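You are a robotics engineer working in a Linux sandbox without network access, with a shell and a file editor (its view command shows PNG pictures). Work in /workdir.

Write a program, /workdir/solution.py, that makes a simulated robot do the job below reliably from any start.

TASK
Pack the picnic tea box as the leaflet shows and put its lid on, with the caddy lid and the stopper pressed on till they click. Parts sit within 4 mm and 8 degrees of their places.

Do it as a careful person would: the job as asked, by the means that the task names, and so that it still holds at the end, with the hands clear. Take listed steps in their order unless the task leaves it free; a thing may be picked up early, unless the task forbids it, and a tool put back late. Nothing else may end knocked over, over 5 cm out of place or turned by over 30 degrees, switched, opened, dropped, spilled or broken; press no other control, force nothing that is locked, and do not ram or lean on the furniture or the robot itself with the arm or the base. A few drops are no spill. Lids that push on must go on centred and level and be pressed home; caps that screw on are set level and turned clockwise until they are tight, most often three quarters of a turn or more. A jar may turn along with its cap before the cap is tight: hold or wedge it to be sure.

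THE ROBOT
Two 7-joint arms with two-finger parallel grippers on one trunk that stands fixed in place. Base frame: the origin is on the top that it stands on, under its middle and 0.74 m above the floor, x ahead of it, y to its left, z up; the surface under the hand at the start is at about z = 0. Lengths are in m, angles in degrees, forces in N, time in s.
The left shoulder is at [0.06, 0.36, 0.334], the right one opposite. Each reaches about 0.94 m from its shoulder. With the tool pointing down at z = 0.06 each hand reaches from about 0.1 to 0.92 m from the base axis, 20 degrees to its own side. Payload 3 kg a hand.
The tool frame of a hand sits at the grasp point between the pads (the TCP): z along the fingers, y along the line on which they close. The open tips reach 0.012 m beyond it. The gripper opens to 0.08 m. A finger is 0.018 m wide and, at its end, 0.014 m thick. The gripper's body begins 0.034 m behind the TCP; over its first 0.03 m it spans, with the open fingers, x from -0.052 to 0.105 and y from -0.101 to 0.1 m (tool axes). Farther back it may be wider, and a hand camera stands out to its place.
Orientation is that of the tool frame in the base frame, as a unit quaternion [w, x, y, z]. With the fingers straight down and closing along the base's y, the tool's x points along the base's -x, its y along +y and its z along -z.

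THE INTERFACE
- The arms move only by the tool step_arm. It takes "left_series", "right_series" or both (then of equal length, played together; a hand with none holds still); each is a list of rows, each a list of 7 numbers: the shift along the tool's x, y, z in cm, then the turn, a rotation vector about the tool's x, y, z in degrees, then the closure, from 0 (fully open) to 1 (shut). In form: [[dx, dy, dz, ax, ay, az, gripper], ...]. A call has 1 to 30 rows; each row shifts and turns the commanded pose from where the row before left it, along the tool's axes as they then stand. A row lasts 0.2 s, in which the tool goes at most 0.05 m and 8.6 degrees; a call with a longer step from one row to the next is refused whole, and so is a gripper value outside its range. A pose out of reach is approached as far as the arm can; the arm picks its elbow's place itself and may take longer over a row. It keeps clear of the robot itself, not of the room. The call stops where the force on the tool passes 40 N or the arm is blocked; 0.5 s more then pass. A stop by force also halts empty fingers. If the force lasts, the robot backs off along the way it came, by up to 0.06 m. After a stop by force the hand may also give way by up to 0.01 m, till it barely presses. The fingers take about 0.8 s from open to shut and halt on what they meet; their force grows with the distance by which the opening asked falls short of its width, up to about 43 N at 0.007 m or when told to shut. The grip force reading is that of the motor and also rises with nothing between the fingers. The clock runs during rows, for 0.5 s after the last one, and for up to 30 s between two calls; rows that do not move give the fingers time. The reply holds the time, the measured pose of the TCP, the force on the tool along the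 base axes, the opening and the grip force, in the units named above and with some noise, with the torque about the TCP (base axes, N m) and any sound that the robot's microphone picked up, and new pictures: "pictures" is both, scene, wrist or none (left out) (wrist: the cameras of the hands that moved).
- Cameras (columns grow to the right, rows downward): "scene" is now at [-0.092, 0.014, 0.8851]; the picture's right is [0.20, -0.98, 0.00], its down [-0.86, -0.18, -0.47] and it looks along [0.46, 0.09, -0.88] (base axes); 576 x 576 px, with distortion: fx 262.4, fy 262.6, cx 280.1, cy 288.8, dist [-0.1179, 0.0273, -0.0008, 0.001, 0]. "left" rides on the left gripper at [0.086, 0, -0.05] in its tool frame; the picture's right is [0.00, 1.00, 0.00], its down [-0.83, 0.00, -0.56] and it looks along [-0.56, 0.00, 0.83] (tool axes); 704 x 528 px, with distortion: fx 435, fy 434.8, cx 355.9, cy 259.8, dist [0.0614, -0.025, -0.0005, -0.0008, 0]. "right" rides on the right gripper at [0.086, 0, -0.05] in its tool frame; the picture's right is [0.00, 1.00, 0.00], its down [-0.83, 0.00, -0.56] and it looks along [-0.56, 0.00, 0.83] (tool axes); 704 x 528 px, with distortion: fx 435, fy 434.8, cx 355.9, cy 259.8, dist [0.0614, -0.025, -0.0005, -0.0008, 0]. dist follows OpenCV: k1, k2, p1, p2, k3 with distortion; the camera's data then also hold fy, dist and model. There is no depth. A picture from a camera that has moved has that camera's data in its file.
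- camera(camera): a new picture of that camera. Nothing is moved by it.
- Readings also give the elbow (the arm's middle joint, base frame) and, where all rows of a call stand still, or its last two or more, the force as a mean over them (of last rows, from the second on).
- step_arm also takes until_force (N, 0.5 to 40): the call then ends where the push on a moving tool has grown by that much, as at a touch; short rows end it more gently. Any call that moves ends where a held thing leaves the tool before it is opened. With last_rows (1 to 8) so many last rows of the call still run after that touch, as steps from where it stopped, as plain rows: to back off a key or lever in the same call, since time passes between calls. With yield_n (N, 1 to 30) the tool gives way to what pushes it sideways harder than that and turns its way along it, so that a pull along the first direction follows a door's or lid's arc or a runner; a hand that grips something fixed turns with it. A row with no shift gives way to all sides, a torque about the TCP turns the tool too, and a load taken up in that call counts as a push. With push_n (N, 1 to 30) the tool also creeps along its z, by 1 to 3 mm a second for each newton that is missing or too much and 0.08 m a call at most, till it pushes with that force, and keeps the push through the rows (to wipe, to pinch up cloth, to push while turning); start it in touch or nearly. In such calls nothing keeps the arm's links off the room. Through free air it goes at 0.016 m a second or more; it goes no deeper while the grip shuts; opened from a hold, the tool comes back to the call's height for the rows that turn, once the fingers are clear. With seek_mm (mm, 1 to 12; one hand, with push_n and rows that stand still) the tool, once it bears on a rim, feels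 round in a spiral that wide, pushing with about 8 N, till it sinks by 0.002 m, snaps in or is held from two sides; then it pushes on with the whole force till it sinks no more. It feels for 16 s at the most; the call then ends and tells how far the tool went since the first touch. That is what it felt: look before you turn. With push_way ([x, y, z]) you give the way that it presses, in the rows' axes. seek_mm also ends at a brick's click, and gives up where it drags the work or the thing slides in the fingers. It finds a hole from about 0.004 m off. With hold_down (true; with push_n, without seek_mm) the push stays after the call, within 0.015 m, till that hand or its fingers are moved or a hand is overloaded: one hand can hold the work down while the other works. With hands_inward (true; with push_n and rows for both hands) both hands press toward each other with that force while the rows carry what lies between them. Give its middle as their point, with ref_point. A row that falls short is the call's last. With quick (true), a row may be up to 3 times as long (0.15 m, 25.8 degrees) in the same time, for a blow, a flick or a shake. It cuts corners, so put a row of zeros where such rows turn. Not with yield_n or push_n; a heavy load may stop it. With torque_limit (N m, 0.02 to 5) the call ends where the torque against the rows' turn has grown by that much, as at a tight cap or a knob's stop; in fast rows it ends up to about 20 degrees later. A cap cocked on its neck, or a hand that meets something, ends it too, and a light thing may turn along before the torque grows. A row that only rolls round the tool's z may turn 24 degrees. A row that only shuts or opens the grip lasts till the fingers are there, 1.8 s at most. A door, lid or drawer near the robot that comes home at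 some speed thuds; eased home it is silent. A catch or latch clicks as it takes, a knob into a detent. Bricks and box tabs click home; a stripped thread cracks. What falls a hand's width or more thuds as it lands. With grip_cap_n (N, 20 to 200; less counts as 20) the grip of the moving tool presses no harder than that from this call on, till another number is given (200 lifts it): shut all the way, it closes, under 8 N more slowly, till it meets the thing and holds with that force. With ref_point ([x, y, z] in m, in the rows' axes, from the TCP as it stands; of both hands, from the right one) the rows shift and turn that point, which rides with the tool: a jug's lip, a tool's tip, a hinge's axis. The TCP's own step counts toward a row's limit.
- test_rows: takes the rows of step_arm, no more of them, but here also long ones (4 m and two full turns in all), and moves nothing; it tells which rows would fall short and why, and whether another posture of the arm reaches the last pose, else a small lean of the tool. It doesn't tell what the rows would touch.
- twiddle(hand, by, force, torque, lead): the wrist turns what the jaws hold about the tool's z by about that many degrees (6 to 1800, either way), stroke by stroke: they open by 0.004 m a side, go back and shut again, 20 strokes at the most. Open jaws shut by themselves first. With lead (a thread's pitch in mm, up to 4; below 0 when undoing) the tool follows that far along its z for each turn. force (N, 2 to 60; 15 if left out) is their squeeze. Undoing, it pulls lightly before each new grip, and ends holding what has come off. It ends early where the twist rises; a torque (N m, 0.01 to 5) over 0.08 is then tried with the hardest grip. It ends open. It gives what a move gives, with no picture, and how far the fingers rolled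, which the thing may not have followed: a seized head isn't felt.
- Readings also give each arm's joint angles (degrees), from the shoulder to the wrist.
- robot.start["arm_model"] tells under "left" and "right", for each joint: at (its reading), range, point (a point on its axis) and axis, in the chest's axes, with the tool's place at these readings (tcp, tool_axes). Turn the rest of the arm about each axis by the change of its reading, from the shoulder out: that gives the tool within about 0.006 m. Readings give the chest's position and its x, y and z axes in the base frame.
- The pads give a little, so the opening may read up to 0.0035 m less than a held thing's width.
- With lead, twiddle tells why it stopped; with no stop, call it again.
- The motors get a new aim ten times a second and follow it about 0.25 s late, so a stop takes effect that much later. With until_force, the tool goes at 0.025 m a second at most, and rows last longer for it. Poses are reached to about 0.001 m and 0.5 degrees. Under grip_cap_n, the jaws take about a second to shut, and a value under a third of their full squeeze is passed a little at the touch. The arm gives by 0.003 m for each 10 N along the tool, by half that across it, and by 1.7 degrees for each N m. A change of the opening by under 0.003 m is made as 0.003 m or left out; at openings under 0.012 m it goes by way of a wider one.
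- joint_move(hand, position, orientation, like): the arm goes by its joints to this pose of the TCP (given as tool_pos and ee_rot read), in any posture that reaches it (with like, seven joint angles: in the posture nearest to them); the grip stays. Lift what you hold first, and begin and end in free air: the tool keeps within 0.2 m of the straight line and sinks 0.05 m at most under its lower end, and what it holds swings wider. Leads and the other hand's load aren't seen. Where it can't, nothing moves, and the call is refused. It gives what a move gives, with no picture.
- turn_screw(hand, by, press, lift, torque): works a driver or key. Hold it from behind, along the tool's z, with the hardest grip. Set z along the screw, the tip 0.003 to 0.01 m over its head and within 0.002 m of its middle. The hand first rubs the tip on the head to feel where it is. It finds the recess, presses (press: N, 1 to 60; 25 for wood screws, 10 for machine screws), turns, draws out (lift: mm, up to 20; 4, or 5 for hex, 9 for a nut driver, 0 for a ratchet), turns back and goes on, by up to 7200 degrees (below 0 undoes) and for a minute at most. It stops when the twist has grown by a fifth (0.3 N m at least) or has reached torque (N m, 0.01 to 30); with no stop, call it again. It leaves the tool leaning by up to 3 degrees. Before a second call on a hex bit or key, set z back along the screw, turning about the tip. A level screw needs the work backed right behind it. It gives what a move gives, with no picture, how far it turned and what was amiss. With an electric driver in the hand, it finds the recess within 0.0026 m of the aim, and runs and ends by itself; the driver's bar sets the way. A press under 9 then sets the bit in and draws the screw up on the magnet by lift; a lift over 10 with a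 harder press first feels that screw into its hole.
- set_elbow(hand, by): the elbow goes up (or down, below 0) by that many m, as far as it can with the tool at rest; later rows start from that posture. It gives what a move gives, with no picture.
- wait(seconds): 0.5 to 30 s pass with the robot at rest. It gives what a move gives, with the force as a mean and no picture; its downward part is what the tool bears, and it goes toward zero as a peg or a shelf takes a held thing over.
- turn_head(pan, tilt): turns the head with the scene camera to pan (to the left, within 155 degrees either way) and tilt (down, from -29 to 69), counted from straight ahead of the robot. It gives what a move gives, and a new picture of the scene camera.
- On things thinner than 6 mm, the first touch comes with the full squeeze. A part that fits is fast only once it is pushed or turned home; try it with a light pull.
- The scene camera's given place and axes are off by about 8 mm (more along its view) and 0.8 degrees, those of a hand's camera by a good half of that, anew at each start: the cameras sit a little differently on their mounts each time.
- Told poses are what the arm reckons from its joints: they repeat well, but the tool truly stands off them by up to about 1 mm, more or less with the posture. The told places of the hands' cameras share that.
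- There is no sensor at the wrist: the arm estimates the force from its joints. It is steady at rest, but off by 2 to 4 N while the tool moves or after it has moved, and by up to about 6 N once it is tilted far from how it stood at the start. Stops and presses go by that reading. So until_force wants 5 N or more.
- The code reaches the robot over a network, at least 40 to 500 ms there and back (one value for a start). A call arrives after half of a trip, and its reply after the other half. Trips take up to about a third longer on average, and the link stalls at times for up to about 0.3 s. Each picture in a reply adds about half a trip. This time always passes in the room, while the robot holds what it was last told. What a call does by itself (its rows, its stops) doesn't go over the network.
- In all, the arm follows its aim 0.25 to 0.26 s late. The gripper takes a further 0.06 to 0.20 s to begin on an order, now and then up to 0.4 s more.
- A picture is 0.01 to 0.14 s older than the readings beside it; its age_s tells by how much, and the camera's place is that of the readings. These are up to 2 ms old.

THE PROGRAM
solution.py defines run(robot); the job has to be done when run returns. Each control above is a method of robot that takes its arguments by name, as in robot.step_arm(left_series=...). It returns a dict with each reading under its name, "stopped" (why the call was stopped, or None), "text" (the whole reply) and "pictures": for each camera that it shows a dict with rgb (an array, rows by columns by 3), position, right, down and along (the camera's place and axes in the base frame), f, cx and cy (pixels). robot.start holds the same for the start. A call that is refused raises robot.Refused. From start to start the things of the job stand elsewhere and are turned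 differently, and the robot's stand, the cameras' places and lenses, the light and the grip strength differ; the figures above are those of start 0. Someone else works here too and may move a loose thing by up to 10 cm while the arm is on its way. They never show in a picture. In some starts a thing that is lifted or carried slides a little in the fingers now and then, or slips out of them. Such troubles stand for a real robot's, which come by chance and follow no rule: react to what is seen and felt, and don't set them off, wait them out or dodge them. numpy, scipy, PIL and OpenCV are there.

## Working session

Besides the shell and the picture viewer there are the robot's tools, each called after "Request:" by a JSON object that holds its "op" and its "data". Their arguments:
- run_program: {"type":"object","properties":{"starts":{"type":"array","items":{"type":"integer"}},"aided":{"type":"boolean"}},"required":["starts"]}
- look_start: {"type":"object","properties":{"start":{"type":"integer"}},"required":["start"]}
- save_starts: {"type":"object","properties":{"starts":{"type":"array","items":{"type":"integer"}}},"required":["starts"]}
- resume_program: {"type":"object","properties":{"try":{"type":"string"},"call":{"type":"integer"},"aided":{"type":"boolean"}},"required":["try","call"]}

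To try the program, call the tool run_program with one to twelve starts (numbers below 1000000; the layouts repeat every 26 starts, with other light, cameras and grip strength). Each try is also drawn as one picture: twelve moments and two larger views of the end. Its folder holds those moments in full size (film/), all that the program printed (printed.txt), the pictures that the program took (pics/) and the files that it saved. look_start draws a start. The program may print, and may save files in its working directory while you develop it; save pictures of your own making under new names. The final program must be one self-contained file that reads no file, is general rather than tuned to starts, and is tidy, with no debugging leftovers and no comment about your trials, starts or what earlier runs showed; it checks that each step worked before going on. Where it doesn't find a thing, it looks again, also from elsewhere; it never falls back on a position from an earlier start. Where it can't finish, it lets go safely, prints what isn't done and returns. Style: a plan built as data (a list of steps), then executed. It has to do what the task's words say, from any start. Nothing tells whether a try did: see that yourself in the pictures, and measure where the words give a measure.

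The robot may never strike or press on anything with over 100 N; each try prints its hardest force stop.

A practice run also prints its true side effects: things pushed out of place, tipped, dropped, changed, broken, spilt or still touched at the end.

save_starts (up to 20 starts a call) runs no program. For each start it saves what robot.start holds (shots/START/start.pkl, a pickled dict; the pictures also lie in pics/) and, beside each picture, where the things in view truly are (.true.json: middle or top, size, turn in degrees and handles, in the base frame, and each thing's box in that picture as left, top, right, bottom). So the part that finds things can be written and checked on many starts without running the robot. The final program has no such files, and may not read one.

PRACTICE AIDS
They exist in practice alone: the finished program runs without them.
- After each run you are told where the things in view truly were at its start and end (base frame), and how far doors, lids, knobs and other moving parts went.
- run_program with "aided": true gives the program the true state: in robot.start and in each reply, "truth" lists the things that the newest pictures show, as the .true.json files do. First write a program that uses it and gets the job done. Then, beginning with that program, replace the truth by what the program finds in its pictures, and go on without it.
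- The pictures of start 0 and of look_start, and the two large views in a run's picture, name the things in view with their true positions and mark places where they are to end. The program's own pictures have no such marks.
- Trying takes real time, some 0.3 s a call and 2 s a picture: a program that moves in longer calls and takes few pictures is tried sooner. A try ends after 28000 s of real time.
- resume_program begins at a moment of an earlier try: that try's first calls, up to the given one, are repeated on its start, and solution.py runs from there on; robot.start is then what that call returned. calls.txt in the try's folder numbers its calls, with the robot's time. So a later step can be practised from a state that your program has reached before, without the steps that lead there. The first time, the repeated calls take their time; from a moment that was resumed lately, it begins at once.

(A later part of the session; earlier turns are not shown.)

```bash
cd /workdir && cat src/e_vision.py src/e_zfind.py src/g_bench.py
```

```text
# ---------------------------------------------------------------- seeing

PALETTE = np.array(list(COLOURS.values()), float)
LENS = shift(0.086, 0, -0.05) @ turn("y", -34.24) @ turn("z", 90)
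DARKNESS = 12.0


def finger_things(tool, opening):
    """The white plates at the fingers' tips, and the rest of the fingers."""
    sides = [turn("z", yaw) @ shift(0, opening / 2) for yaw in BOTH_WAYS]
    plates = [slab(18.2, 5, -5.4, 9.6, "plate", side @ shift(0, 11.7 * MM)) for side in sides]
    pads = [slab(18.2, 9.2, -5.4, 9.6, "pad", side @ shift(0, 4.6 * MM)) for side in sides]
    shanks = [slab(21, 12, -32, -1, "shank", side @ shift(0, 11.5 * MM, -5 * MM) @ turn("x", 36)) for side in sides]
    return [Thing("plates", *plates, pose=tool), Thing("fingers", *pads, *shanks, pose=tool)]


def cast(things, eye, rays):
    """What rays from an eye meet first: the multiple of each ray, the material and its shaded colour."""
    quads = np.vstack([carry(thing.pose, thing.quads) for thing in things]) - eye
    materials = np.hstack([thing.materials for thing in things])
    normals = unit(np.cross(quads[:, 2] - quads[:, 0], quads[:, 3] - quads[:, 1]))
    offsets = (normals * quads[:, 0]).sum(1)
    middle = unit(unit(rays).mean(0))
    cone = angle_between(rays, middle).max() + angle_between(quads, quads[:, :1]).max(1)
    faces = np.flatnonzero((offsets < 0) & (angle_between(quads[:, 0], middle) <= cone))
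    fences = np.cross(quads[faces], np.roll(quads[faces], -1, 1)).reshape(-1, 3)
    ray, face = np.nonzero((rays @ fences.T <= 1e-12).reshape(len(rays), -1, 4).all(2))
    face = faces[face]
    along = offsets[face] / (rays[ray] * normals[face]).sum(1)
    order = [k for k in np.argsort(-along) if along[k] > 0]
    depth, material, slope = np.full(len(rays), np.inf), np.zeros(len(rays), int), np.ones(len(rays))
    depth[ray[order]], material[ray[order]], slope[ray[order]] = along[order], materials[face[order]], normals[face[order], 2]
    return depth, material, PALETTE[material] * (0.6 + 0.4 * slope[:, None])


def sample(image, pixels):
    return cv2.remap(image, pixels.astype(np.float32), None, cv2.INTER_LINEAR, borderMode=cv2.BORDER_REPLICATE)


@dataclass
class Match:
    """Points on a thing's edges, and where a picture shows these edges."""
    points: np.ndarray
    pixels: np.ndarray
    normals: np.ndarray
    weights: np.ndarray
    found: np.ndarray


class Picture:
    """A picture of a hand's camera."""

    def __init__(self, shot, arm):
        self.shot, self.arm = shot, arm
        self.rgb = cv2.GaussianBlur(shot["rgb"].astype(np.float32), (0, 0), 0.7)
        self.size = np.array(self.rgb.shape[1::-1])
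        self.told = arm.pose @ LENS
        self.fingers = finger_things(arm.pose, arm.opening)
        soft = np.log(cv2.GaussianBlur(self.rgb, (0, 0), 1.5) + DARKNESS)
        self.slopes = np.dstack(np.gradient(soft, axis=(1, 0)))

    @property
    def eye(self):
        return (self.told @ self.arm.mount)[:3, 3]

    def project(self, points):
        x, y, depth = np.moveaxis(carry(inverse(self.told @ self.arm.mount), points), -1, 0)
        x, y = x / np.maximum(depth, MM), y / np.maximum(depth, MM)
        k1, k2, p1, p2, _ = self.shot["dist"]
        r2 = np.minimum(x * x + y * y, 1.3)
        grow = 1 + k1 * r2 + k2 * r2 * r2 + 2 * p1 * y + 2 * p2 * x
        return np.stack([self.shot["f"] * (x * grow + p2 * r2) + self.shot["cx"],
                         self.shot["fy"] * (y * grow + p1 * r2) + self.shot["cy"]], -1)

    def contains(self, pixels):
        return ((pixels > 5) & (pixels < self.size - 6)).all(-1)

    def colours(self, points):
        """The colours that show at a grid of points; the usual one where they are out of view."""
        pixels = self.project(points)
        return np.where(self.contains(pixels)[..., None], sample(self.rgb, pixels), np.median(self.rgb, (0, 1)))

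    def blockers(self, thing):
        """All else that is known to stand about."""
        return [other for other in self.arm.scene + self.fingers if other.known and other.name != thing.name]

    def edges(self, thing):
        """The edge points of a thing that should show, their normals and the change of colour across them."""
        points = carry(thing.pose, thing.points)
        rays, normals = points - self.eye, thing.normals[thing.sides] @ thing.pose[:3, :3].T
        facing = (normals * rays[:, None]).sum(-1) < 0
        creased = ((normals[:, 0] * normals[:, 1]).sum(1) < 0.6) | (np.ptp(thing.materials[thing.sides], axis=1) > 0)
        chosen = np.flatnonzero(((facing.sum(1) == 1) | facing.all(1) & creased) & self.contains(self.project(points)))
        if not len(chosen):
            return chosen, np.zeros((0, 2)), np.zeros((0, 3))
        rays = rays[chosen]
        reach = np.linalg.norm(rays, axis=1, keepdims=True)
        across = unit(np.cross(rays, thing.tangents[chosen] @ thing.pose[:3, :3].T)) * reach * 1.5 / self.shot["f"]
        depth, material, colour = cast(self.blockers(thing) + [thing], self.eye, np.vstack([rays, rays - across, rays + across]))
        contrast = np.diff(np.log(colour.reshape(3, -1, 3)[1:] + DARKNESS), axis=0)[0]
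        shown = (depth[:len(rays)] > 1 - 1.5 * MM / reach[:, 0]) & (np.linalg.norm(contrast, axis=1) > 0.3)
        shown &= (material.reshape(3, -1) != MATERIALS.index("shank")).all(0)
        normals = unit(self.project(points[chosen] + across) - self.project(points[chosen]))
        return chosen[shown], normals[shown], contrast[shown]

    def match(self, thing, slide, reach):
        """Slides a thing's outline over the picture by up to `slide` pixels, then seeks each edge within `reach`."""
        chosen, normals, contrast = self.edges(thing)
        pixels = self.project(carry(thing.pose, thing.points[chosen]))
        tint = unit(contrast - 0.8 * contrast.mean(1, keepdims=True))  # Hue counts most: shadows have none.
        strength = (contrast * tint).sum(1)
        weights = np.minimum(strength, 1.2)
        if not len(chosen):
            return Match(thing.points[chosen], pixels, normals, weights, weights > 0)
        if slide:
            moves = np.array(list(product(np.arange(-slide, slide + 1, 2), repeat=2)))
            column, row = np.moveaxis(np.clip(np.round(pixels + moves[:, None]), 0, self.size - 1).astype(int), -1, 0)
            answers = (self.slopes[row, column] * (normals[:, :, None] * tint[:, None]).reshape(-1, 6)).sum(-1)
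            fits = np.clip(answers / strength, -0.05, 0.12) @ weights
            pixels = pixels + moves[(fits * (1 - 0.1 * np.linalg.norm(moves, axis=1) / slide)).argmax()]
        steps = np.arange(-reach - 3, reach + 3.1, 0.25)
        profiles = sample(self.rgb, pixels[:, None] + steps[:, None] * normals[:, None])
        profiles /= profiles.mean(1, keepdims=True) + DARKNESS
        answers = 4 * gaussian_filter1d((profiles * tint[:, None]).sum(-1), 3, axis=1, order=1)
        peaks = (answers > np.roll(answers, 1, 1)) & (answers >= np.roll(answers, -1, 1)) & (np.abs(steps) <= reach)
        answers = np.where(peaks, answers, 0)
        best = (answers * (1 - 0.4 * (steps / reach) ** 2)).argmax(1)
        found = answers[np.arange(len(best)), best] > 0.015 + 0.035 * strength
        return Match(thing.points[chosen], pixels + steps[best, None] * normals, normals, weights, found)

    def misses(self, thing, match):
        """By how many pixels the edges that were found lie beside those of the thing."""
        return ((self.project(carry(thing.pose, match.points)) - match.pixels) * match.normals).sum(1)[match.found]


def spread(x=0.0, y=0.0, z=0.0, roll=0.0, pitch=0.0, yaw=0.0):
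    """How far a pose may be off, from mm and degrees."""
    return np.r_[np.array([x, y, z]) * MM, np.radians([roll, pitch, yaw])]


def support(pictures, thing):
    """The share of a thing's edges that the pictures show where they should be, and the edges' amount."""
    matches = [picture.match(thing, 0, 2) for picture in pictures]
    amount = sum(match.weights.sum() for match in matches)
    return sum(match.weights[match.found].sum() for match in matches) / (amount + 3), amount


def fit(pictures, thing, leeway, slide=12, mount_leeway=spread()):
    """Moves a thing, and the camera on its mount, till its edges fit the pictures."""
    arm, frame = pictures[0].arm, shift(*thing.centre)
    pose, mount, scales = inverse(frame) @ thing.pose, arm.mount, np.r_[leeway, mount_leeway]
    scales[5] *= not thing.spins_freely
    free = np.flatnonzero(scales)
    sights = [(picture, thing) for picture in pictures]
    if mount_leeway.any():
        sights += [(picture, picture.fingers[0]) for picture in pictures]

    def place(values):
        offsets = np.zeros(12)
        offsets[free] = values * scales[free]
        thing.pose, arm.mount = frame @ twist(offsets[:6]) @ pose, mount @ twist(offsets[6:])

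    def errors(values, matches, softness):
        place(values)
        misses = np.hstack([picture.misses(shown, match) for (picture, shown), match in zip(sights, matches)])
        weights = np.hstack([match.weights[match.found] for match in matches])
        return np.r_[np.sign(misses) * np.sqrt(weights * np.log1p((misses / softness) ** 2)), values]

    values = np.zeros(len(free))
    for slide, reach, softness in ((slide, 7, 3.0), (0, 5, 1.5), (0, 3, 0.8)):
        matches = [picture.match(shown, slide, reach) for picture, shown in sights]
        values = least_squares(errors, values, args=(matches, softness), max_nfev=25).x
        place(values)
    return support(pictures, thing)


# ---------------------------------------------------------------- finding

TABLE = np.array([[0.0, -0.86], [0.74, 0.72]])
ON_TABLE = spread(12, 12, 0, 0, 0, 12)
TINTS = np.array([[0.3, 0.3, 0.3], [1.0, -1.0, 0.0], [0.0, 1.0, -1.0]], np.float32)


def grid(low, high, step, height):
    x, y = np.meshgrid(np.arange(low[0], high[0], step), np.arange(low[1], high[1], step), indexing="ij")
    return np.dstack([x, y, np.full(x.shape, height)])


def tints(rgb):
    """Brightness and hue, in a form that the strength and the colour of the light only add to."""
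    return np.log(cv2.GaussianBlur(rgb.astype(np.float32), (0, 0), 0.7) + DARKNESS) @ TINTS.T


def sketch(things, eye, points):
    """The tints that things should show at a grid of points, and where the hand is in the way."""
    _, material, colour = cast(things, eye, points.reshape(-1, 3) - eye)
    hidden = material.reshape(points.shape[:2]) >= OF_THE_HAND
    return tints(colour.reshape(points.shape)), hidden


def likeness(pictures, thing):
    """How well a thing accounts for what the pictures show around it and other things do not; 1 at best."""
    half = np.ptp(carry(thing.pose, thing.points), axis=0) @ [[0.6, 0], [0, 0.6], [0.3, 0.3]] + 0.005
    points = grid(thing.centre[:2] - half, thing.centre[:2] + half, np.sqrt(half.prod()) / 16, thing.centre[2])
    products = np.eye(2)
    for picture in pictures:
        shown = picture.contains(picture.project(points))
        if shown.any():
            bare, hidden = sketch(picture.blockers(thing), picture.eye, points)
            drawn, _ = sketch(picture.blockers(thing) + [thing], picture.eye, points)
            changes = (np.array([drawn, tints(picture.colours(points))]) - bare)[:, shown & ~hidden]
            changes = (changes - changes.sum(1, keepdims=True) / (changes.shape[1] + 1)).reshape(2, -1)
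            products += changes @ changes.T
    (drawn, shared), (_, seen) = products
    return max(shared, 0) / np.sqrt(drawn * seen) * np.sqrt(np.clip(shared / drawn, 0, 1))


def guesses(pictures, thing, tilts, area):
    """Poses at which some picture, drawn as a map, looks like the thing from above; the best come first."""
    step, margin = np.clip(thing.size / 40, 2.5 * MM, 5 * MM), thing.size / 2 + 0.025
    found, maps = [], {}
    for pose in thing.rests(tilts):
        half = step * np.ceil(np.abs(carry(pose, thing.points)[:, :2]).max(0) / step + 3)
        drawn, _ = sketch([thing.at(pose)], 20 * UP, grid(-half, half + step / 2, step, 0.0))
        height = round(0.85 * thing.heights(pose)[1], 2)
        for picture in pictures:
            if (picture, height) not in maps:
                low, high = np.clip([picture.eye[:2] - 0.45, picture.eye[:2] + 0.45], *area)
                points = grid(low - margin, high + margin, step, height)
                maps[picture, height] = points, tints(picture.colours(points))
            points, seen = maps[picture, height]
            gain = cv2.matchTemplate(seen, drawn, cv2.TM_CCOEFF) / ((drawn - drawn.mean((0, 1))) ** 2).sum()
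            scores = cv2.matchTemplate(seen, drawn, cv2.TM_CCOEFF_NORMED) * np.sqrt(np.clip(gain, 0, 1))
            peaks = (scores == cv2.dilate(scores, np.ones((9, 9)))) & (scores > 0.15)
            found += [(scores[row, column], shift(*points[row, column, :2] + half) @ pose, picture)
                      for row, column in np.argwhere(peaks)]
    return [guess[1:] for guess in sorted(found, key=lambda guess: -guess[0])]


def find(pictures, thing, tilts, area=TABLE):
    """Seeks a thing over an area of the table. Gives how sure the best find is (2 at best), and its pose."""
    finds, tried = [(0.0, None)], []
    for pose, picture in guesses(pictures, thing, tilts, area):
        twin, corners = thing.at(pose), carry(pose, [thing.low, thing.high])
        ray = twin.centre - picture.eye
        hidden = cast(picture.blockers(thing), picture.eye, ray[None])[0] < 1.02
        if not hidden and all(np.linalg.norm(corners - other) > 0.25 * thing.size for other in tried):
            tried.append(corners)
            slide = 2 * round(22 * thing.size / np.linalg.norm(ray))
            finds.append((fit(pictures, twin, ON_TABLE, slide)[0] + likeness(pictures, twin), twin.pose))
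            if len(tried) == 14:
                break
    return max(finds, key=itemgetter(0))


def find_leaflet(pictures, leaflet):
    """Like `find`, for the board that stands at the back of the table and faces the robot."""
    twins = [leaflet.at(shift(x, y) @ turn("z", -90)) for x in (0.55, 0.59) for y in np.arange(-0.6, 0.5, 0.04)]
    twin = max(twins, key=lambda twin: likeness(pictures, twin))
    return fit(pictures, twin, spread(30, 30, 0, 0, 0, 4), 24)[0] + likeness(pictures, twin), twin.pose


# ---------------------------------------------------------------- keeping track of the things

SURVEYS = ([(0.36, -0.58), (0.36, -0.25), (0.36, 0.42), (0.36, 0.08)],
           [(0.48, 0.45), (0.22, 0.12), (0.48, -0.05), (0.22, -0.15), (0.48, -0.5), (0.2, -0.62)])
SURE = 0.95
NEARBY = np.array([[-0.02], [0.02]])


def views(point, distances, yaws, tilts):
    """Tool poses at which the camera looks at a point, tilted from straight down."""
    distance, yaw, tilt = np.array(list(product(distances, yaws, tilts)), float).T
    eyes = shift(*point) @ turn("z", yaw) @ turn("y", 180 - tilt) @ shift(z=-distance) @ turn("z", 90)
    return eyes @ inverse(LENS)


class Bench:
    """The two arms and what they know of the things on the table."""

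    def __init__(self, robot):
        self.things = catalogue()
        self.box, self.leaflet, self.stand = (self.things[name] for name in ("box", "leaflet", "stand"))
        scene = [*self.things.values(), *fixtures()]
        self.arms = left, right = Arm(robot, "left", scene), Arm(robot, "right", scene)
        left.other, right.other = right, left
        scene += [left.chain.foot, right.chain.foot]
        self.surveyed = False

    def look(self, arms, poses, bias=0.0):
        """A picture from one of some tool poses, in a list that is empty if none can be reached."""
        for _ in range(3):
            approach = best_of(arm.approach(poses, bias=bias) for arm in arms)
            if not approach:
                break
            with suppress(Setback):
                approach.arm.hover(approach)
                return [approach.arm.picture()]
        return []

    def overview(self, spots):
        """Pictures from high over some spots of the table, each by the arm on that side."""
        yaws = np.arange(-90, 91, 30)
        return [picture for x, y in spots for picture in
                self.look([self.arms[int(y < 0)]], views((x, y, 0), [0.55], yaws, [0]), -np.abs(yaws) / 15)]

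    def inspect(self, thing, arm=None, like=None):
        """A picture of a thing from close by; if it can be, by a given arm with its hand turned like a given pose."""
        poses = views(thing.centre, thing.size / 2 + np.array([0.17, 0.23]), range(0, 360, 20), (12, 28))
        bias = -10 * poses[:, 2, 3]
        if like is not None:
            bias -= angle_between(poses[:, :3, :2].swapaxes(1, 2), like[:3, :2].T).sum(1) / 60
        pictures = arm and self.look([arm], poses, bias) or self.look(self.arms, poses, bias)
        if not pictures:
            raise Setback(f"no hand can look at the {thing}")
        return pictures[0]

    def calibrate(self, arm, pictures):
        """Finds how a camera sits on its mount, from views of the box from three sides."""
        box = self.box
        pictures = [picture for picture in pictures if picture.arm is arm]
        for side in (-90, 0, 100):
            poses = views(box.centre, (0.29, 0.36), side + np.arange(-40, 41, 20), (24, 12, 36))
            usual = views(box.centre, [0.29], [side], [24])
            pictures += self.look([arm], poses, -8 * np.linalg.norm((poses - usual)[:, :3, 3], axis=1))
        for slide in (56, 12, 4):
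            share, _ = fit(pictures, box, spread(15, 15, 0, 0, 0, 3), slide, spread(8, 8, 10, 1, 1, 1))
            box.move(max(box.pose @ turn("z", BOTH_WAYS), key=lambda pose: support(pictures, box.at(pose))[0]))
        if share < 0.65:
            arm.mount = np.eye(4)
            raise Setback(f"the {arm.name} camera's pictures do not fit the box")

    def accept(self, thing, sureness, pose):
        thing.move(pose if sureness > SURE else thing.pose, known=sureness > SURE)
        return thing.known

    def survey(self):
        """Calibrates both cameras and finds all things."""
        box, leaflet, pictures = self.box, self.leaflet, []
        for arm in self.arms:
            arm.rise(0.42)
        for spots in SURVEYS:
            pictures += self.overview(spots)
            if all([self.accept(leaflet, *find_leaflet(pictures, leaflet)),
                    self.accept(box, *max((find([picture], box, [0]) for picture in pictures), key=itemgetter(0)))]):
                break
        else:
            raise Setback("the box and its leaflet were not both found")
        for arm in self.arms:
            self.calibrate(arm, pictures)
        self.accept(leaflet, *find_leaflet(pictures, leaflet))
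        others = [thing for thing in self.things.values() if not thing.known]
        for thing in others:
            self.accept(thing, *find(pictures, thing, thing.tilts[:1]))
        self.search(others, SURVEYS[1:], pictures)
        self.surveyed = True

    def search(self, things, surveys, pictures=()):
        """Looks from one set of spots after another till the things are found, and tells whether they are.

        Each find has to stand a closer look.
        """
        pictures = list(pictures)
        for spots in surveys:
            missing = [thing for thing in things if not thing.known]
            pictures += self.overview(spots) if missing else []
            for thing in missing:
                if pictures and self.accept(thing, *find(pictures, thing, thing.tilts)):
                    with suppress(Setback):
                        pictures.append(self.inspect(thing))
                        self.accept(thing, *find(pictures[-1:], thing, thing.tilts, thing.centre[:2] + NEARBY))
        return all(thing.known for thing in things)

    def refit(self, picture, thing, leeway=ON_TABLE):
        """Corrects a thing's pose by a picture. Tells whether it showed there; None if it is out of view."""
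        twin = thing.at(thing.pose)
        if support([picture], twin)[1] < 12:
            return None
        share, _ = fit([picture], twin, leeway)
        shown = bool(share > 0.5 or share + likeness([picture], twin) > 0.8)
        if shown:
            thing.move(twin.pose)
        return shown
```

```bash
cd /workdir && cat src/h_grasp.py src/j_plan.py
```

```text
# ---------------------------------------------------------------- choosing grasps

@dataclass
class Grasp:
    """How the fingers take a part, in mm."""
    width: float            # of what lies between the pads
    opening: float          # on the way in and out
    tips: float             # their height over the part's underside, or over its axis if it is not upright
    along: float = 0.0      # the place along the part ...
    aside: float = 0.0      # ... and across it
    cant: float = 0.0       # of the fingers, to lie along a wall that flares
    yaw: float = 0.0        # of the closing line, from straight across the part
    upright: bool = True    # whether it is meant for the part the right way up
    cost: float = 0.0       # how much less it is liked than the plainest grasp


GRASPS = {
    "bowl": [Grasp(5, 20, 44.5, aside=46.8, cant=2)],
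    "caddy": [Grasp(45.5, 56, 29), Grasp(45.5, 60, -11, along=22, upright=False)],
    "caddy lid": [Grasp(46, 57, 3)],
    "tube": [Grasp(4.5, 17, 44, aside=17.7), Grasp(40, 56, -11, along=32, upright=False)],
    "whisk": [Grasp(17, 29, 60), Grasp(17, 32, -8, along=60, upright=False)],
    "flask": [Grasp(21, 32, 44.5), Grasp(41, 56, -12, along=26, upright=False)],
    "stopper": [Grasp(17, 29, 13), Grasp(17, 29, -7, along=24, upright=False),
                *(Grasp(17, 46, -7, along=14.5, yaw=yaw, upright=False, cost=3) for yaw in range(20, 180, 20))],
    "tray": [Grasp(7, 23, 21, aside=66.5)],
    "scoop case": [Grasp(15, 29, 2, along, cost=abs(along) / 30) for along in (0, -35, 35)],
    "lid": [Grasp(13, 34, 17, along, cost=abs(along) / 15) for along in (0, -28, 28)]}
LEANS = (0, *(side * lean for lean in (10, 20, 24, 30, 38, 45, 52, 60) for side in (-1, 1)))


@dataclass
class Move:
    """A way to get at a part: the approach, the tool's pose in the part's frame, and the grasp or the push."""
    score: float
    approach: Approach
    tool: np.ndarray
    opening: float
    grasp: Grasp = None
    end: np.ndarray = None
    push: np.ndarray = None


def leaning(lean):
    """The pose of a tool that leans about its closing line, with the tips' lowest edge at the origin's height."""
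    return shift(z=TIPS * np.cos(np.radians(lean)) + TIP_EDGE * abs(np.sin(np.radians(lean)))) @ turn("y", 180 + lean)


def level_frame(part, along):
    """A frame with x along a part and z up, at a place on its underside, or on its axis if it is not upright."""
    if part.upright:
        return part.pose @ shift(along)
    return shift(*carry(part.pose, [along * UP])[0]) @ turn("z", heading(part.pose[:3, 2]))


def holds(part):
    """All ways to grip a part as it lies, the cheapest first: cost, grasp and tool pose in the part's frame."""
    ways = []
    for grasp in GRASPS[part.name]:
        if grasp.upright == part.upright:
            under = level_frame(part, grasp.along * MM) @ shift(0, grasp.aside * MM, grasp.tips * MM) @ turn("x", -grasp.cant)
            for lean, flip in product(LEANS, BOTH_WAYS if grasp.aside or grasp.along else (0,)):
                tool = under @ turn("z", grasp.yaw + flip) @ leaning(lean)
                if part.gap(placed_balls(tool, PALM_BALLS)) > 2 * MM:
                    ways.append((grasp.cost + abs(lean) / 15, grasp, inverse(part.pose) @ tool))
    return sorted(ways, key=itemgetter(0))


class Planner(Bench):
    """Works out how to get at the parts."""

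    def obstacles(self, ignore=None):
        return self.arms[0].obstacles(ignore)

    def plan_carry(self, part, goals):
        """The best way to grip a part so that the same hand can put it down at one of a stack of poses, or None."""
        spins = part.spins if part.upright or part.spins_freely else np.eye(4)[None]
        moves, dearest = [], np.inf
        for (cost, grasp, tool), arm in product(holds(part), self.arms):
            if cost < dearest and abs((goals[0] @ tool)[2, 1]) < 0.2:
                opening = grasp.opening * MM
                taking = arm.approach(part.pose @ spins @ tool, opening, ignore=part)
                putting = taking and arm.approach(goals @ tool, opening, ignore=part)
                if putting:
                    moves.append(Move(taking.score + putting.score - cost, taking, spins[taking.choice] @ tool, opening,
                                      grasp, goals[putting.choice] @ tool))
                    dearest = min(dearest, cost + 1.5)
        return best_of(moves)

    def openness(self, places, ignore=None):
        """How freely a hand can work at each of some places: the gap to what is in the way or to the table's end."""
        balls = np.array([[(x, y, 0.055, 0.1)] for x, y in places])
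        from_arms = [np.linalg.norm(places - arm.chain.shoulder[:2], axis=1) - 0.28 for arm in self.arms]
        from_ends = 0.5 - np.abs(places[:, 1] - self.leaflet.centre[1])
        return np.min([gap_to(self.obstacles(ignore), balls), *from_arms, 3 * from_ends], axis=0)

    def free_places(self, part, rest, near):
        """Poses like a resting pose of a part, at the most open places of the table near a point."""
        places = grid((0.26, -0.62), (0.56, 0.5), 0.03, 0.0).reshape(-1, 3)[:, :2]
        clear = gap_to(self.obstacles(), np.array([[(x, y, 0.02, part.size / 2)] for x, y in places])) > 0.01
        scores = np.minimum(self.openness(places), 0.03) - 0.05 * np.linalg.norm(places - near[:2], axis=1) + clear
        rest = shift(*-carry(rest, [part.middle])[0, :2]) @ rest
        return np.array([shift(*places[k]) @ turn("z", yaw) @ rest
                         for k in np.argsort(-scores)[:3] for yaw in range(0, 360, 30)])

    def ways_out(self, part):
        """Clear ways along the table to more open places: a frame behind the part, points on the way, and the gain."""
        middle = level_frame(part, 0.0 if part.upright else part.middle[2])
        middle[2, 3] = 2 * MM
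        for bearing, distance in product(range(0, 360, 30 if part.spins_freely else 90), (0.03, 0.06, 0.1, 0.15, 0.2)):
            frame = middle @ turn("z", bearing)
            way = np.linspace(0, distance, 9)[:, None] * frame[:3, 0]
            gain = np.diff(self.openness(part.centre[:2] + way[[0, -1], :2], part))[0]
            swept = placed_balls(shift(*way[1:].T), part.balls(part.pose))
            if gain > 0.01 and gap_to(self.obstacles(part), swept).min() > 0.003:
                behind = carry(inverse(frame) @ part.pose, part.points)[:, 0].min() - 0.02
                yield frame @ shift(behind), way, gain - 0.1 * distance

    def plan_push(self, part, opening):
        """The best way to slide a part to a more open place, with shut fingers or one of the open ones, or None."""
        aside = opening and opening / 2 + 7 * MM
        yaws, leans, sides = np.array(list(product(range(0, 360, 90), LEANS, {aside, -aside}))).T
        tools = turn("z", yaws) @ shift(y=sides) @ np.array([*map(leaning, leans)])
        moves = []
        for (frame, way, gain), arm in product(self.ways_out(part), self.arms):
            poses = frame @ tools
            room = np.min([arm.hand_room(shift(*stop) @ poses, opening, part) for stop in way], axis=(0, 1))
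            start = arm.approach(poses, opening, np.where(room > arm.margins.hand + 2 * MM, -np.abs(leans) / 40, -np.inf))
            if start and arm.approach(shift(*way[-1]) @ poses[[start.choice]], opening, ignore=part):
                tool = inverse(part.pose) @ poses[start.choice]
                moves.append(Move(start.score + 50 * gain, start, tool, opening, push=way[-1]))
        return best_of(moves)


# ---------------------------------------------------------------- the plan

PLAN = [
    Step("bowl", "box", (*BOWL_SEAT, BOX_FLOOR), depth=7),
    Step("caddy", "bowl", (0, 0, 15.5), depth=8),
    Step("caddy lid", "caddy", (0, 0, 33.5), depth=9, pressed=True),
    Step("tube", "box", (*TUBE_SEAT, BOX_FLOOR), depth=7),
    Step("whisk", "tube", (0, 0, 4), depth=54),
    Step("flask", "box", (*FLASK_SEAT, BOX_FLOOR), depth=7),
    Step("stopper", "flask", (0, 0, 45.5), depth=11, pressed=True,
         by_way_of=Step("stopper", "stand", (0, 0, 7), depth=11, covers=True)),
    Step("tray", "box", (0, 0, 86), depth=6, covers=True),
    Step("scoop case", "tray", (0, 0, 10), depth=10),
    Step("lid", "tray", (0, 0, 32), depth=6, covers=True),
]


def run(robot):
    packer = Packer(robot, PLAN)
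    try:
        packer.work()
    finally:
        packer.stand_clear()
    for step in packer.undone():
        print(f"not done: putting the {step.part} in its place")
```

```bash
cd /workdir && cat src/i_skills.py; cat dev_log.py dev_truth.py t_plan.py t_why.py
```

```text
# ---------------------------------------------------------------- handling the parts

@dataclass
class Step:
    """Puts a part on a seat of its holder (x, y, z; mm), into which it goes by `depth` (mm)."""
    part: str
    holder: str
    seat: tuple
    depth: float
    pressed: bool = False       # till it clicks
    covers: bool = False        # the part hides its holder from the hand's camera
    by_way_of: "Step" = None    # where it is stood up first if it lies on its side


ON_SEAT = spread(3, 3, 0, 0, 0, 1)
ASKEW = spread(5, 5, 2, 2, 2, 2)
TRIES = 14


class Packer(Planner):
    """Carries out the steps of a plan."""

    def __init__(self, robot, plan):
        super().__init__(robot)
        self.steps = {step.part: step for step in plan}
        self.reseated = Counter()

    def seat(self, step):
        return self.things[step.holder].pose @ shift(*np.array(step.seat) * MM)

    # -- picking up

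    def close_in(self, part, move, opening):
        """Looks at a part from high, makes sure from low that it is still there and brings the fingers down."""
        arm, planned = move.approach.arm, part.centre
        mark = part.holder or part
        camera_low = (part.pose @ move.tool)[2, 0] < -0.25
        for first_look in (True, False):
            picture = self.inspect(mark, arm, part.pose @ move.tool) if camera_low else None
            arm.hover(move.approach)
            arm.grip(opening)
            if not self.refit(picture or arm.picture(), mark) or np.linalg.norm(part.centre - planned) > 0.012:
                raise Lost(part, f"the {part} is not where it was")
            goal = part.pose @ move.tool
            arm.glide(shift(z=part.heights(part.pose)[1] + 0.03 - goal[2, 3]) @ goal)
            if not first_look or self.is_still_there(arm.picture(), mark):
                break
            arm.rise()
        arm.glide(goal, 0.005, until_force=8)

    @staticmethod
    def is_still_there(picture, thing):
        twin = thing.at(thing.pose)
        share, amount = fit([picture], twin, ON_TABLE)
        return amount < 12 or share > 0.3 and np.linalg.norm(twin.centre - thing.centre) < 3 * MM

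    def take(self, part, move):
        arm = move.approach.arm
        with arm.trying(move.approach):
            self.close_in(part, move, move.grasp.opening * MM)
        miss = (inverse(arm.pose) @ part.pose @ move.tool)[:3, 3] * [1, 0, 1]  # The fingers centre it along y.
        arm.grip(0.0)
        if not -4.5 < arm.opening / MM - move.grasp.width < 3 + 12 * bool(move.grasp.yaw):
            raise Lost(part, f"the fingers missed the {part}")
        part.ride(None)
        arm.load, arm.hold, arm.grasp, arm.origin = part, shift(*miss) @ inverse(move.tool), move.grasp, part.pose
        arm.glide(shift(z=0.012) @ arm.pose, 0.004)
        arm.rise()

    def push(self, part, move):
        arm = move.approach.arm
        with arm.trying(move.approach):
            self.close_in(part, move, 0.0)
            arm.glide(shift(*move.push + 0.008 * unit(move.push)) @ arm.pose, 0.005, until_force=10)
        part.move(shift(*move.push) @ part.pose)
        arm.glide(shift(*-0.005 * unit(move.push)) @ arm.pose)
        arm.rise()

    # -- putting down

    def check_holder(self, picture, holder):
        """Corrects where a holder is: one that stands in the box is seen together with it."""
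        inside = holder.holder and not self.steps[holder.name].covers
        outer = self.box if inside else holder
        if self.refit(picture, outer) is False:
            raise Lost(outer, f"the {outer} is not where it was")
        if inside and holder.name != "bowl":
            self.refit(picture, holder, ON_SEAT)

    def bring(self, arm, goals):
        """Carries the load over one of a stack of poses and tells which."""
        approach = arm.approach(goals @ inverse(arm.hold), arm.grasp.opening * MM)
        if not approach:
            raise Setback(f"the {arm.load} cannot be put down as it is held")
        arm.hover(approach)
        return approach.choice

    def lower(self, arm, pose, depth):
        """Lowers the load straight toward a pose, the last of the way slowly, till it bears."""
        goal = pose @ inverse(arm.hold)
        arm.glide(shift(z=arm.pose[2, 3] - goal[2, 3]) @ goal)
        if not arm.feel(shift(z=depth + 0.015) @ goal, 0.005, until_force=8):
            arm.touch_down(depth + 0.02)

    def let_go(self, arm, pose):
        """Opens the fingers and leaves the load to settle at a pose."""
        arm.load.move(pose)
        arm.load = None
        arm.grip(arm.grasp.opening * MM)
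        arm.glide(shift(z=0.02) @ arm.pose, 0.005)
        arm.rise()

    def set_down(self, arm, goals):
        """Puts the load down at one of a stack of poses."""
        goal = goals[self.bring(arm, goals)]
        self.lower(arm, goal, 0.0)
        self.let_go(arm, goal)

    def insert(self, arm, step, seat):
        """Lowers the load into its seat, jiggles it if it stands too high, and tells whether it is in."""
        def height():
            return (arm.load.pose[2, 3] - seat[2, 3]) / MM

        self.lower(arm, seat, step.depth * MM)
        for radius in (2.5 * MM, 4 * MM):
            if 2 + 2 * step.pressed < height() < step.depth + 10:
                arm.jiggle(radius)
                arm.touch_down((height() + 5) * MM)
        return height() < (step.depth - 2 if step.pressed else 15)

    def press_home(self, arm, holder, seat):
        """Presses the load down till it clicks: gently as it is held, then from above with the shut fingers."""
        part = arm.load
        top = carry(part.pose, [part.high * UP])[0]
        if arm.press(14):  # The holder now moves with the part, and is slid to the middle of its own seat.
            slide = shift(*(self.seat(self.steps[holder.name]) - holder.pose)[:2, 3])
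            arm.feel(slide @ arm.pose, MM, until_force=8)
            holder.move(slide @ holder.pose)
            return self.let_go(arm, slide @ seat)
        self.let_go(arm, seat)
        arm.grip(0.0)
        arm.glide(shift(*top + 0.012 * UP - arm.fingertips) @ arm.pose, 0.01)
        arm.touch_down(0.025)
        clicked = arm.press(22) or arm.press(32)
        arm.rise()
        if not clicked:
            raise Setback(f"the {part} did not click")

    def put(self, arm, step):
        """Brings the load over its seat, lines it up by eye, puts it in and lets go."""
        part, holder = arm.load, self.things[step.holder]
        spin = part.spins[self.bring(arm, self.seat(step) @ part.spins)]
        arm.heard_click = False
        for _ in range(1 if step.covers else 3):
            if not step.covers:
                self.check_holder(arm.picture(), holder)
            if self.insert(arm, step, self.seat(step) @ spin):
                break
            arm.rise()
        else:
            raise Setback(f"the {part} does not go into its place")
        if step.pressed:
            self.press_home(arm, holder, self.seat(step) @ spin)
        else:
            self.let_go(arm, self.seat(step) @ spin)
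            if holder is not self.stand:
                self.examine(step, arm)
        part.ride(holder)

    def examine(self, step, arm=None):
        """Makes sure by eye that a part sits on its seat, and notes how it lies if it is there but askew."""
        part, holder = self.things[step.part], self.things[step.holder]
        spin = min(part.spins, key=lambda spin: angle_between((self.seat(step) @ spin)[:3, 0], part.pose[:3, 0]))
        part.move(self.seat(step) @ spin)
        picture = self.inspect(part, arm, arm and arm.pose)
        if not step.covers:
            self.check_holder(picture, holder)
        seat = self.seat(step) @ spin
        level, askew = part.at(seat), part.at(seat)
        level_share, askew_share = fit([picture], level, ON_SEAT)[0], fit([picture], askew, ASKEW, 30)[0]
        if max(level_share, askew_share) < 0.4:
            raise Lost(part, f"the {part} is not in its place")
        aside = np.linalg.norm((level.pose - seat)[:3, 3]) > 3 * MM and not step.covers
        if step.pressed or (aside or askew_share > level_share + 0.15) and self.reseated[part] < 2:
            self.reseated[part] += 1
            part.move(askew.pose if askew_share > level_share + 0.15 else level.pose)
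            raise Setback(f"the {part} does not sit properly")
        part.move(level.pose)

    # -- finding what was lost

    def is_near_seat(self, step):
        part = self.things[step.part]
        return part.pose is not None and np.linalg.norm((self.seat(step) - part.pose)[:2, 3]) < 0.05

    def wipe(self, stand):
        """Wipes off what may lie on top of the stand. Tells whether the fingers passed: if not, something is in it."""
        starts, ends = (stand.pose @ stand.spins @ shift(x, 0, stand.high[2] + 3 * MM) @ leaning(0) for x in (-0.045, 0.045))
        approach = best_of(arm.approach(starts, 0.01, np.where(arm.hand_room(ends, 0.01).min(0) > 0, 0, -np.inf))
                           for arm in self.arms)
        if not approach:
            return True
        arm, start = approach.arm, starts[approach.choice]
        arm.hover(approach)
        arm.grip(0.01)
        with arm.trying(approach):
            arm.glide(start, 0.005, until_force=8)
        stopped = arm.feel(ends[approach.choice], 2 * MM, until_force=8)
        if stopped:
            arm.glide(start)
        arm.rise()
        return not stopped

    def find_again(self, thing):
        """Seeks a lost thing on its seat if it was last near that, then where it last was, then all over the table."""
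        step, spots = self.steps.get(thing.name), [] if thing.pose is None else [thing.centre[:2]]
        over_stand = step and step.by_way_of and self.is_near_seat(step.by_way_of)
        if step and self.is_near_seat(step):
            try:
                self.examine(step)
                return thing.ride(self.things[step.holder])
            except Lost:
                thing.move(thing.pose, known=False)
        if over_stand and not self.search([thing], [spots]) and not self.wipe(self.stand):
            thing.move(self.seat(step.by_way_of))
            thing.ride(self.stand)
        if not self.search([thing], [spots, *SURVEYS]):
            raise Setback(f"the {thing} is nowhere to be seen")

    # -- whole steps

    def undone(self):
        return [step for step in self.steps.values() if self.things[step.part].holder is not self.things[step.holder]]

    def advance(self, step):
        """Does the next thing that a step calls for: puts the part in, or else makes that possible."""
        part = self.things[step.part]
        if step.by_way_of and not part.upright:
            step = step.by_way_of
        seat, holder = self.seat(step), self.things[step.holder]
        in_the_way = step.covers and part.heights(part.pose)[0] > 0.03
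        if not in_the_way and (move := self.plan_carry(part, seat @ part.spins)):
            if step.covers:
                self.check_holder(self.inspect(holder, move.approach.arm, move.end), holder)
            self.take(part, move)
            return self.put(move.approach.arm, step)
        for tilt in part.tilts[:1] if part.upright else part.tilts[:2]:
            places = self.free_places(part, part.rests([tilt])[0], seat[:3, 3])
            if move := self.plan_carry(part, places):
                self.take(part, move)
                return self.set_down(move.approach.arm, places)
        if move := self.plan_push(part):
            return self.push(part, move)
        self.plan_afresh(TIGHT)
        raise Lost(part, f"no hand can get at the {part}")

    def plan_afresh(self, margins):
        for arm in self.arms:
            arm.margins, arm.failed_postures = margins, []

    def free_hands(self):
        """Gets both hands up and empty. A load goes back to where it stood, or to a free place if it lay."""
        for arm in self.arms:
            if arm.pose[2, 3] < HOVER - 0.01:
                if not arm.load:
                    arm.grip(max(arm.asked, arm.opening + 0.012))
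                arm.rise()
            if arm.load:
                lay = not arm.load.at(arm.origin).upright
                places = self.free_places(arm.load, arm.origin, arm.origin[:3, 3]) if lay else []
                self.set_down(arm, np.array([arm.origin, *places]))

    def work(self):
        """Works on the first step that is not done, again and again, till all are or one has had its tries."""
        tries = Counter()
        while (steps := self.undone()) and tries[steps[0].part] < TRIES:
            step = steps[0]
            if not tries[step.part]:
                self.plan_afresh(ROOMY)
            tries[step.part] += 1
            try:
                self.free_hands()
                if not self.surveyed:
                    self.survey()
                for name in ("box", (step.by_way_of or step).holder, step.part):
                    if not self.things[name].known:
                        self.find_again(self.things[name])
                if step in self.undone():
                    self.advance(step)
            except Setback as setback:
                self.note(setback)

    def note(self, setback):
        print(setback)
        if isinstance(setback, Lost):
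            setback.thing.ride(None)
            setback.thing.move(setback.thing.pose, known=False)

    def stand_clear(self):
        """Lets go of anything still held, on whatever is below it if need be, and takes the arms away."""
        with suppress(Setback):
            self.free_hands()
        for arm in self.arms:
            with suppress(Setback):
                if arm.load:
                    arm.touch_down(arm.pose[2, 3])
                    self.let_go(arm, arm.load.pose)
                arm.park()
import traceback
np.set_printoptions(precision=1,suppress=True,linewidth=250)
LOG=open('log.txt','w'); REC=[]; STATE={'n':0,'t':0,'truth':{},'step':'survey'}
def L(*a): print(*a,file=LOG,flush=True)
def mvec(m): return np.r_[m[:3,3]*1000,np.degrees(Rotation.from_matrix(m[:3,:3]).as_rotvec())]
def terr(thing,pose=None):
    pose=thing.pose if pose is None else pose
    t=STATE['truth'].get(thing.name)
    if t is None or pose is None: return ''
    c=carry(pose,[thing.middle])[0]; tilt=angle_between(pose[:3,2],UP)
    yaw='' if len(thing.spins)>4 else ' dyaw %.1f'%((heading(pose[:3,0])-t['yaw']+90)%180-90 if len(thing.spins)>1 else (heading(pose[:3,0])-t['yaw']+180)%360-180)
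    return 'err %s tilt %.1f/%s%s'%((c-t['centre'])*1000,tilt,t['tilt'],yaw)+('' if t['n']==STATE['n'] else ' (old)')
class Spy2:
    def __init__(s,robot):
        s.r=robot; s.start=robot.start; s.Refused=robot.Refused; s.note(robot.start)
    def note(s,rep):
        for t in rep.get('truth') or []:
            if t['name'] in NAMES: STATE['truth'][NAMES[t['name']]]=dict(t,n=STATE['n'])
    def __getattr__(s,n):
        f=getattr(s.r,n)
        def g(**k):
            STATE['n']+=1
            try: rep=f(**k)
            except s.Refused as e:
                L(STATE['n'],n,'REFUSED',e,np.array(k.get('position',[]))*1000,np.array(k.get('like',[]))); raise
            s.note(rep); STATE['t']=rep.get('time',STATE['t'])
            h=k.get('hand') or ('left' if 'left_series' in k else 'right' if 'right_series' in k else None)
            if h:
                o={a:b for a,b in k.items() if a in('until_force','push_n','seek_mm','yield_n')}
                extra=[l for l in rep['text'].split('\n') if l.strip() and 'joints allow' not in l and not l.startswith(('left_','right_','time','chest','head'))]
                L(STATE['n'],'%.0fs'%STATE['t'],n[:4],h[0],len(k.get(h+'_series',[])),o or '','p',np.array(rep[h+'_tool_pos'])*1000,'F',np.array(rep[h+'_ft_force']),'w %.1f'%(rep[h+'_grip_width']*1000),'g %.0f'%rep[h+'_grasp_force'],'STOP '+rep['stopped'].replace('the force on the tool changed by as much as was asked; the commanded pose now lies on the row\'s line, as far along as the tool got','touch') if rep['stopped'] else '',' | '.join(e for e in extra if not e.startswith('stopped in'))[:400],{a:b for a,b in rep.items() if 'sound' in a} or '')
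            return rep
        return g
def wrap(owner,name,before=None,after=None):
    f=owner[name] if isinstance(owner,dict) else getattr(owner,name)
    def g(*a,**k):
        c=before(*a,**k) if before else None; t=time.process_time(); r=f(*a,**k)
        if after: after(c,r,time.process_time()-t,*a,**k)
        return r
    if isinstance(owner,dict): owner[name]=g
    else: setattr(owner,name,g)
def snap(arm): return {t.name:t.pose for t in arm.scene if t.known}
def on_picture(c,p,dt,arm):
    p.n=STATE['n']
    REC.append(dict(n=p.n,hand=arm.name,tool=arm.pose,opening=arm.opening,mount=arm.mount,poses=snap(arm),load=arm.load and arm.load.name,step=STATE['step'],shot={a:b for a,b in p.shot.items() if a!='rgb'},truth=[t for t in STATE['truth'].values() if t['n']==p.n]))
    L(p.n,'picture',arm.name[0])
wrap(Arm,'picture',after=on_picture)
def on_refit(old,r,dt,self,picture,thing,leeway=None):
    d=(carry(thing.pose,[thing.middle])[0]-carry(old,[thing.middle])[0])*1000
    L('   refit',thing,r,'%.2f/%.0f'%support([picture],thing),'mv',d[:2],terr(thing))
    REC[-1].setdefault('after',{})[thing.name]=thing.pose
wrap(Bench,'refit',lambda self,picture,thing,*a,**k:thing.pose,on_refit)
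wrap(Bench,'accept',after=lambda c,r,dt,self,thing,sure,pose:L('   accept',thing,'%.2f'%sure,terr(thing,pose)))
wrap(Bench,'calibrate',after=lambda c,r,dt,self,arm,p:L('   mount',arm.name,mvec(arm.mount),terr(self.things['box'])))
def on_plan(c,m,dt,self,part,*a): L('   plan',part,m and ' '.join(map(str,(m.approach.arm.name,'lean %.0f'%angle_between((part.pose@m.tool)[:3,2],-UP),m.grasp and 'to %.0f'%angle_between(m.end[:3,2],-UP),'score %.1f'%m.score,m.grasp and (m.grasp.along,m.grasp.yaw),m.push if m.push is not None else ''))),'%.0fs'%dt)
wrap(Planner,'plan_carry',after=on_plan); wrap(Planner,'plan_push',after=on_plan)
wrap(Arm,'press',after=lambda c,r,dt,arm,force:L('   PRESS',force,r,arm.fingertips*1000))
wrap(Packer,'wipe',after=lambda c,r,dt,*a:L('   WIPE',r))
def on_step(self,step): STATE['step']=step.part; L('=== STEP',step.part,STATE['n'],'%.0fs'%STATE['t'])
wrap(Packer,'advance',on_step)
def on_release(self,arm,pose): L('   release',arm.load,'z %.1f'%(arm.load.pose[2,3]*1000),'in box',mvec(inverse(self.things['box'].pose)@arm.load.pose)[:3])
wrap(Packer,'let_go',on_release)
wrap(Packer,'note',lambda self,s:L('!!! SETBACK',repr(s)))
def on_feel(c,rep,dt,arm,pose,*a,**k):
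    if not rep and np.abs((arm.pose-pose)[:3,3]).max()>0.002: L('      off',(arm.pose-pose)[:3,3]*1000,'%.1f'%np.linalg.norm(mvec(inverse(pose)@arm.pose)[3:]))
wrap(Arm,'feel',after=on_feel)
_fit=fit
def fit(pictures,thing,leeway,*a,**k):
    old=thing.pose; r=_fit(pictures,thing,leeway,*a,**k)
    if leeway is ON_SEAT: STATE['level']=(r[0],np.linalg.norm((thing.pose-old)[:3,3])*1000)
    if leeway is ASKEW:
        o=(carry(thing.pose,thing.points)-carry(old,thing.points))*1000
        L('   EXAMINE',thing,'level %.2f mv %.1f'%STATE['level'],'%.2f/%.0f'%r,'xy %.1f dz %.1f'%(np.linalg.norm(o[:,:2],axis=1).max(),np.ptp(o[:,2])),'seat',terr(thing,old))
        REC[-1]['examine']=(thing.name,old); REC[-1].setdefault('after',{})[thing.name]=thing.pose
    return r
_still=Packer.is_still_there
def still(picture,thing):
    r=_still(picture,thing); L('   still',thing,r,'%.2f/%.0f'%support([picture],thing)); return r
Packer.is_still_there=staticmethod(still)
def H(self,arm,seat): return mvec(inverse(seat)@arm.load.pose)[:3]
wrap(Packer,'lower',after=lambda c,r,dt,self,arm,pose,depth:L('   LOWER',arm.load,H(self,arm,pose)))
wrap(Arm,'jiggle',lambda arm,r:arm.pose,lambda c,r,dt,arm,radius:L('   JIGGLE',(arm.pose-c)[:3,3]*1000))
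wrap(Packer,'insert',after=lambda c,r,dt,self,arm,step,seat:L('   INSERT',step.part,step.holder,r,H(self,arm,seat)))
_run=run
def run(robot):
    try: _run(Spy2(robot))
    except Exception: L(traceback.format_exc()); print(traceback.format_exc()[-100:])
    finally:
        T=STATE['truth']; B=T.get('box')
        L('END %.0fs cpu %.0f'%(STATE['t'],time.process_time())); pickle.dump(REC,open('rec.pkl','wb'))
import json,pickle,time
NAMES={'picnic tea box':'box','picnic tea bowl':'bowl','red tea caddy':'caddy','red caddy lid':'caddy lid','brown whisk tube':'tube','picnic whisk':'whisk','blue sweet flask':'flask','straw stopper':'stopper','inner tea tray':'tray','tea scoop case':'scoop case','tea box lid':'lid','tea box leaflet':'leaflet'}
def truth_pose(thing,t):
    c=t['centre']
    if thing.name=='leaflet': return shift(c[0],c[1],0)@turn('z',t['yaw'])@shift(0,-0.0965)
    if thing.name=='stopper' and t['tilt']>45: return shift(*c)@turn('z',t['yaw'])@turn('y',90)@shift(0,0,-0.0145)
    return shift(c[0],c[1],t['foot_top_z'][0])@turn('z',t['yaw'])
def take_truth(things,truth):
    for t in truth:
        if t['name'] in NAMES: things[NAMES[t['name']]].move(truth_pose(things[NAMES[t['name']]],t))
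class Spy:
    def __init__(s,robot):
        s.r=robot; s.start=robot.start; s.Refused=robot.Refused; s.last=robot.start; s.moves=[]
    def __getattr__(s,n):
        f=getattr(s.r,n)
        def g(**k):
            before={h:s.last[h+'_joint angles'] for h in ('left','right')}
            try: rep=f(**k)
            except s.Refused as e:
                s.moves.append((n,k,before,None)); raise
            if 'left_joint angles' in rep:
                if n=='joint_move': s.moves.append((n,k,before,rep[k['hand']+'_joint angles'],rep['time']-s.last['time']))
                s.last=rep
            return rep
        return g
import build,sys,time; G={}; exec(build.source(['dev_truth.py']),G); globals().update(G)
from fake import Fake
from data import *
np.set_printoptions(precision=2,suppress=True,linewidth=220)
STANDS=pickle.load(open('tmp/stands.pkl','rb'))
def layout(i):
    r=Fake(i,G); p=Packer(r,PLAN); T=p.things; take_truth(T,r.start['truth'])
    if i<24:
        for e in load(RUNS[i])[:10][::-1]: take_truth(T,e['truth'])
        for n,pose in STANDS[i].items(): T[n].move(pose)
    else: T['stand'].move(shift(0.4,-0.6))
    return p,T
def simulate(p,T,steps):
    line=''
    for step in steps:
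        part=T[step.part]; line+=' |'
        if part.pose is None: line+=' %s ?'%step.part[:5]; part.move(p.seat(step)); continue
        say=lambda m:'%s%.0f'%(m.approach.arm.name[0],angle_between((part.pose@m.tool)[:3,2],-UP))
        p.plan_afresh(ROOMY)
        for k in range(6):
            m=p.plan_carry(part,p.seat(step)@part.spins)
            if m: line+=' '+say(m); break
            for tilt in part.tilts[:1] if part.upright else part.tilts[:2]:
                goals=p.free_places(part,part.rests([tilt])[0],p.seat(step)[:3,3]); m=p.plan_carry(part,goals)
                if m: break
            if m:
                line+=' MOVE%d'%tilt+say(m); part.pose=m.end@inverse(m.tool); continue
            m=p.plan_push(part)
            if m: line+=' PUSH'+say(m)+str((m.push[:2]*100).round().astype(int)); part.pose=shift(*m.push)@part.pose; continue
            if p.arms[0].margins is ROOMY: p.plan_afresh(TIGHT); line+=' TIGHT'; continue
            line+=' '+step.part.upper()+'!!!!'+str(part.centre[:2]); break
        else: line+=' LOOP!!!!'
        part.pose=p.seat(step)
    return line
STEPS=PLAN[:6]+[PLAN[6].by_way_of]+PLAN[6:]
if __name__=='__main__':
  for i in map(int,sys.argv[1:]):
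    t=time.time(); print('%2d'%i,simulate(*layout(i),STEPS),round(time.time()-t),flush=True)
from t_plan import *
def setup(i,name):
    p,T=layout(i)
    for step in STEPS:
        if step.part==name: return p,T[name],step
        T[step.part].pose=p.seat(step)
def why(arm,poses,opening,ignore):
    """best (min normalised margin) over poses and elbows with its parts"""
    room=arm.hand_room(poses,opening,ignore); lifts=np.maximum(HOVER-poses[:,2,3],0); balls=hand_balls(opening)
    tall=[t for t in arm.obstacles(ignore) if t.high[2]>HOVER/2]; over=gap_to(tall,placed_balls(shift(z=lifts)@poses,balls)); best=None
    for elbow in np.radians([0,35,-35,70,-70,100,-100]):
        hov,f1=arm.chain.reach(shift(z=lifts)@poses,np.full(len(poses),elbow)); half,_=arm.chain.follow(shift(z=lifts/2)@poses,hov); low,f2=arm.chain.follow(poses,half)
        sl=np.minimum(arm.chain.slack(hov),arm.chain.slack(low)); bodies=np.concatenate([arm.body_balls(hov),arm.body_balls(low)],1)
        apart=np.max([gap_between(bodies,b) for b in arm.other.body_balls(arm.other.parkings)],axis=0); links=np.minimum(arm.link_room(hov,balls),arm.link_room(low,balls))
        M=np.array([room[0]*1000-1,room[1]*1000-1,over*1000-5,(sl-4)*2,links*1000-10,apart*1000-60,np.where(f1&f2,99,-99)]); s=np.minimum(M,0).sum(0)+0.01*M.min(0); k=s.argmax()
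        if best is None or s[k]>best[0]: best=(s[k],'palm %d fing %d over %d slack %d links %d apart %d fit %d'%tuple(M[:,k]),'elb %d'%np.degrees(elbow),'j',np.degrees(low[k]).round().astype(int))
    return best
if __name__=='__main__':
  for a in sys.argv[1:]:
    name,i,*put=a.split(':'); p,part,step=setup(int(i),name.replace('-',' ')); part.pose=p.seat(step) if put else part.pose; spins=part.spins if part.upright else np.eye(4)[None]
    print(a,part.centre,heading(part.pose[:3,0 if part.upright else 2]),'box',p.box.centre,heading(p.box.pose[:3,0]),'leaflet',p.things['leaflet'].pose[:3,3])
    for arm in p.arms:
        R=[(why(arm,part.pose@spins@tool,g.opening*MM,part),'lean %d'%angle_between((part.pose@tool)[:3,2],-UP),g.along,g.yaw) for c,g,tool in holds(part)]
        for r in sorted(R,key=lambda r:-r[0][0])[:3]: print('  ',arm.name[0],*r[0][1:],*r[1:])
```

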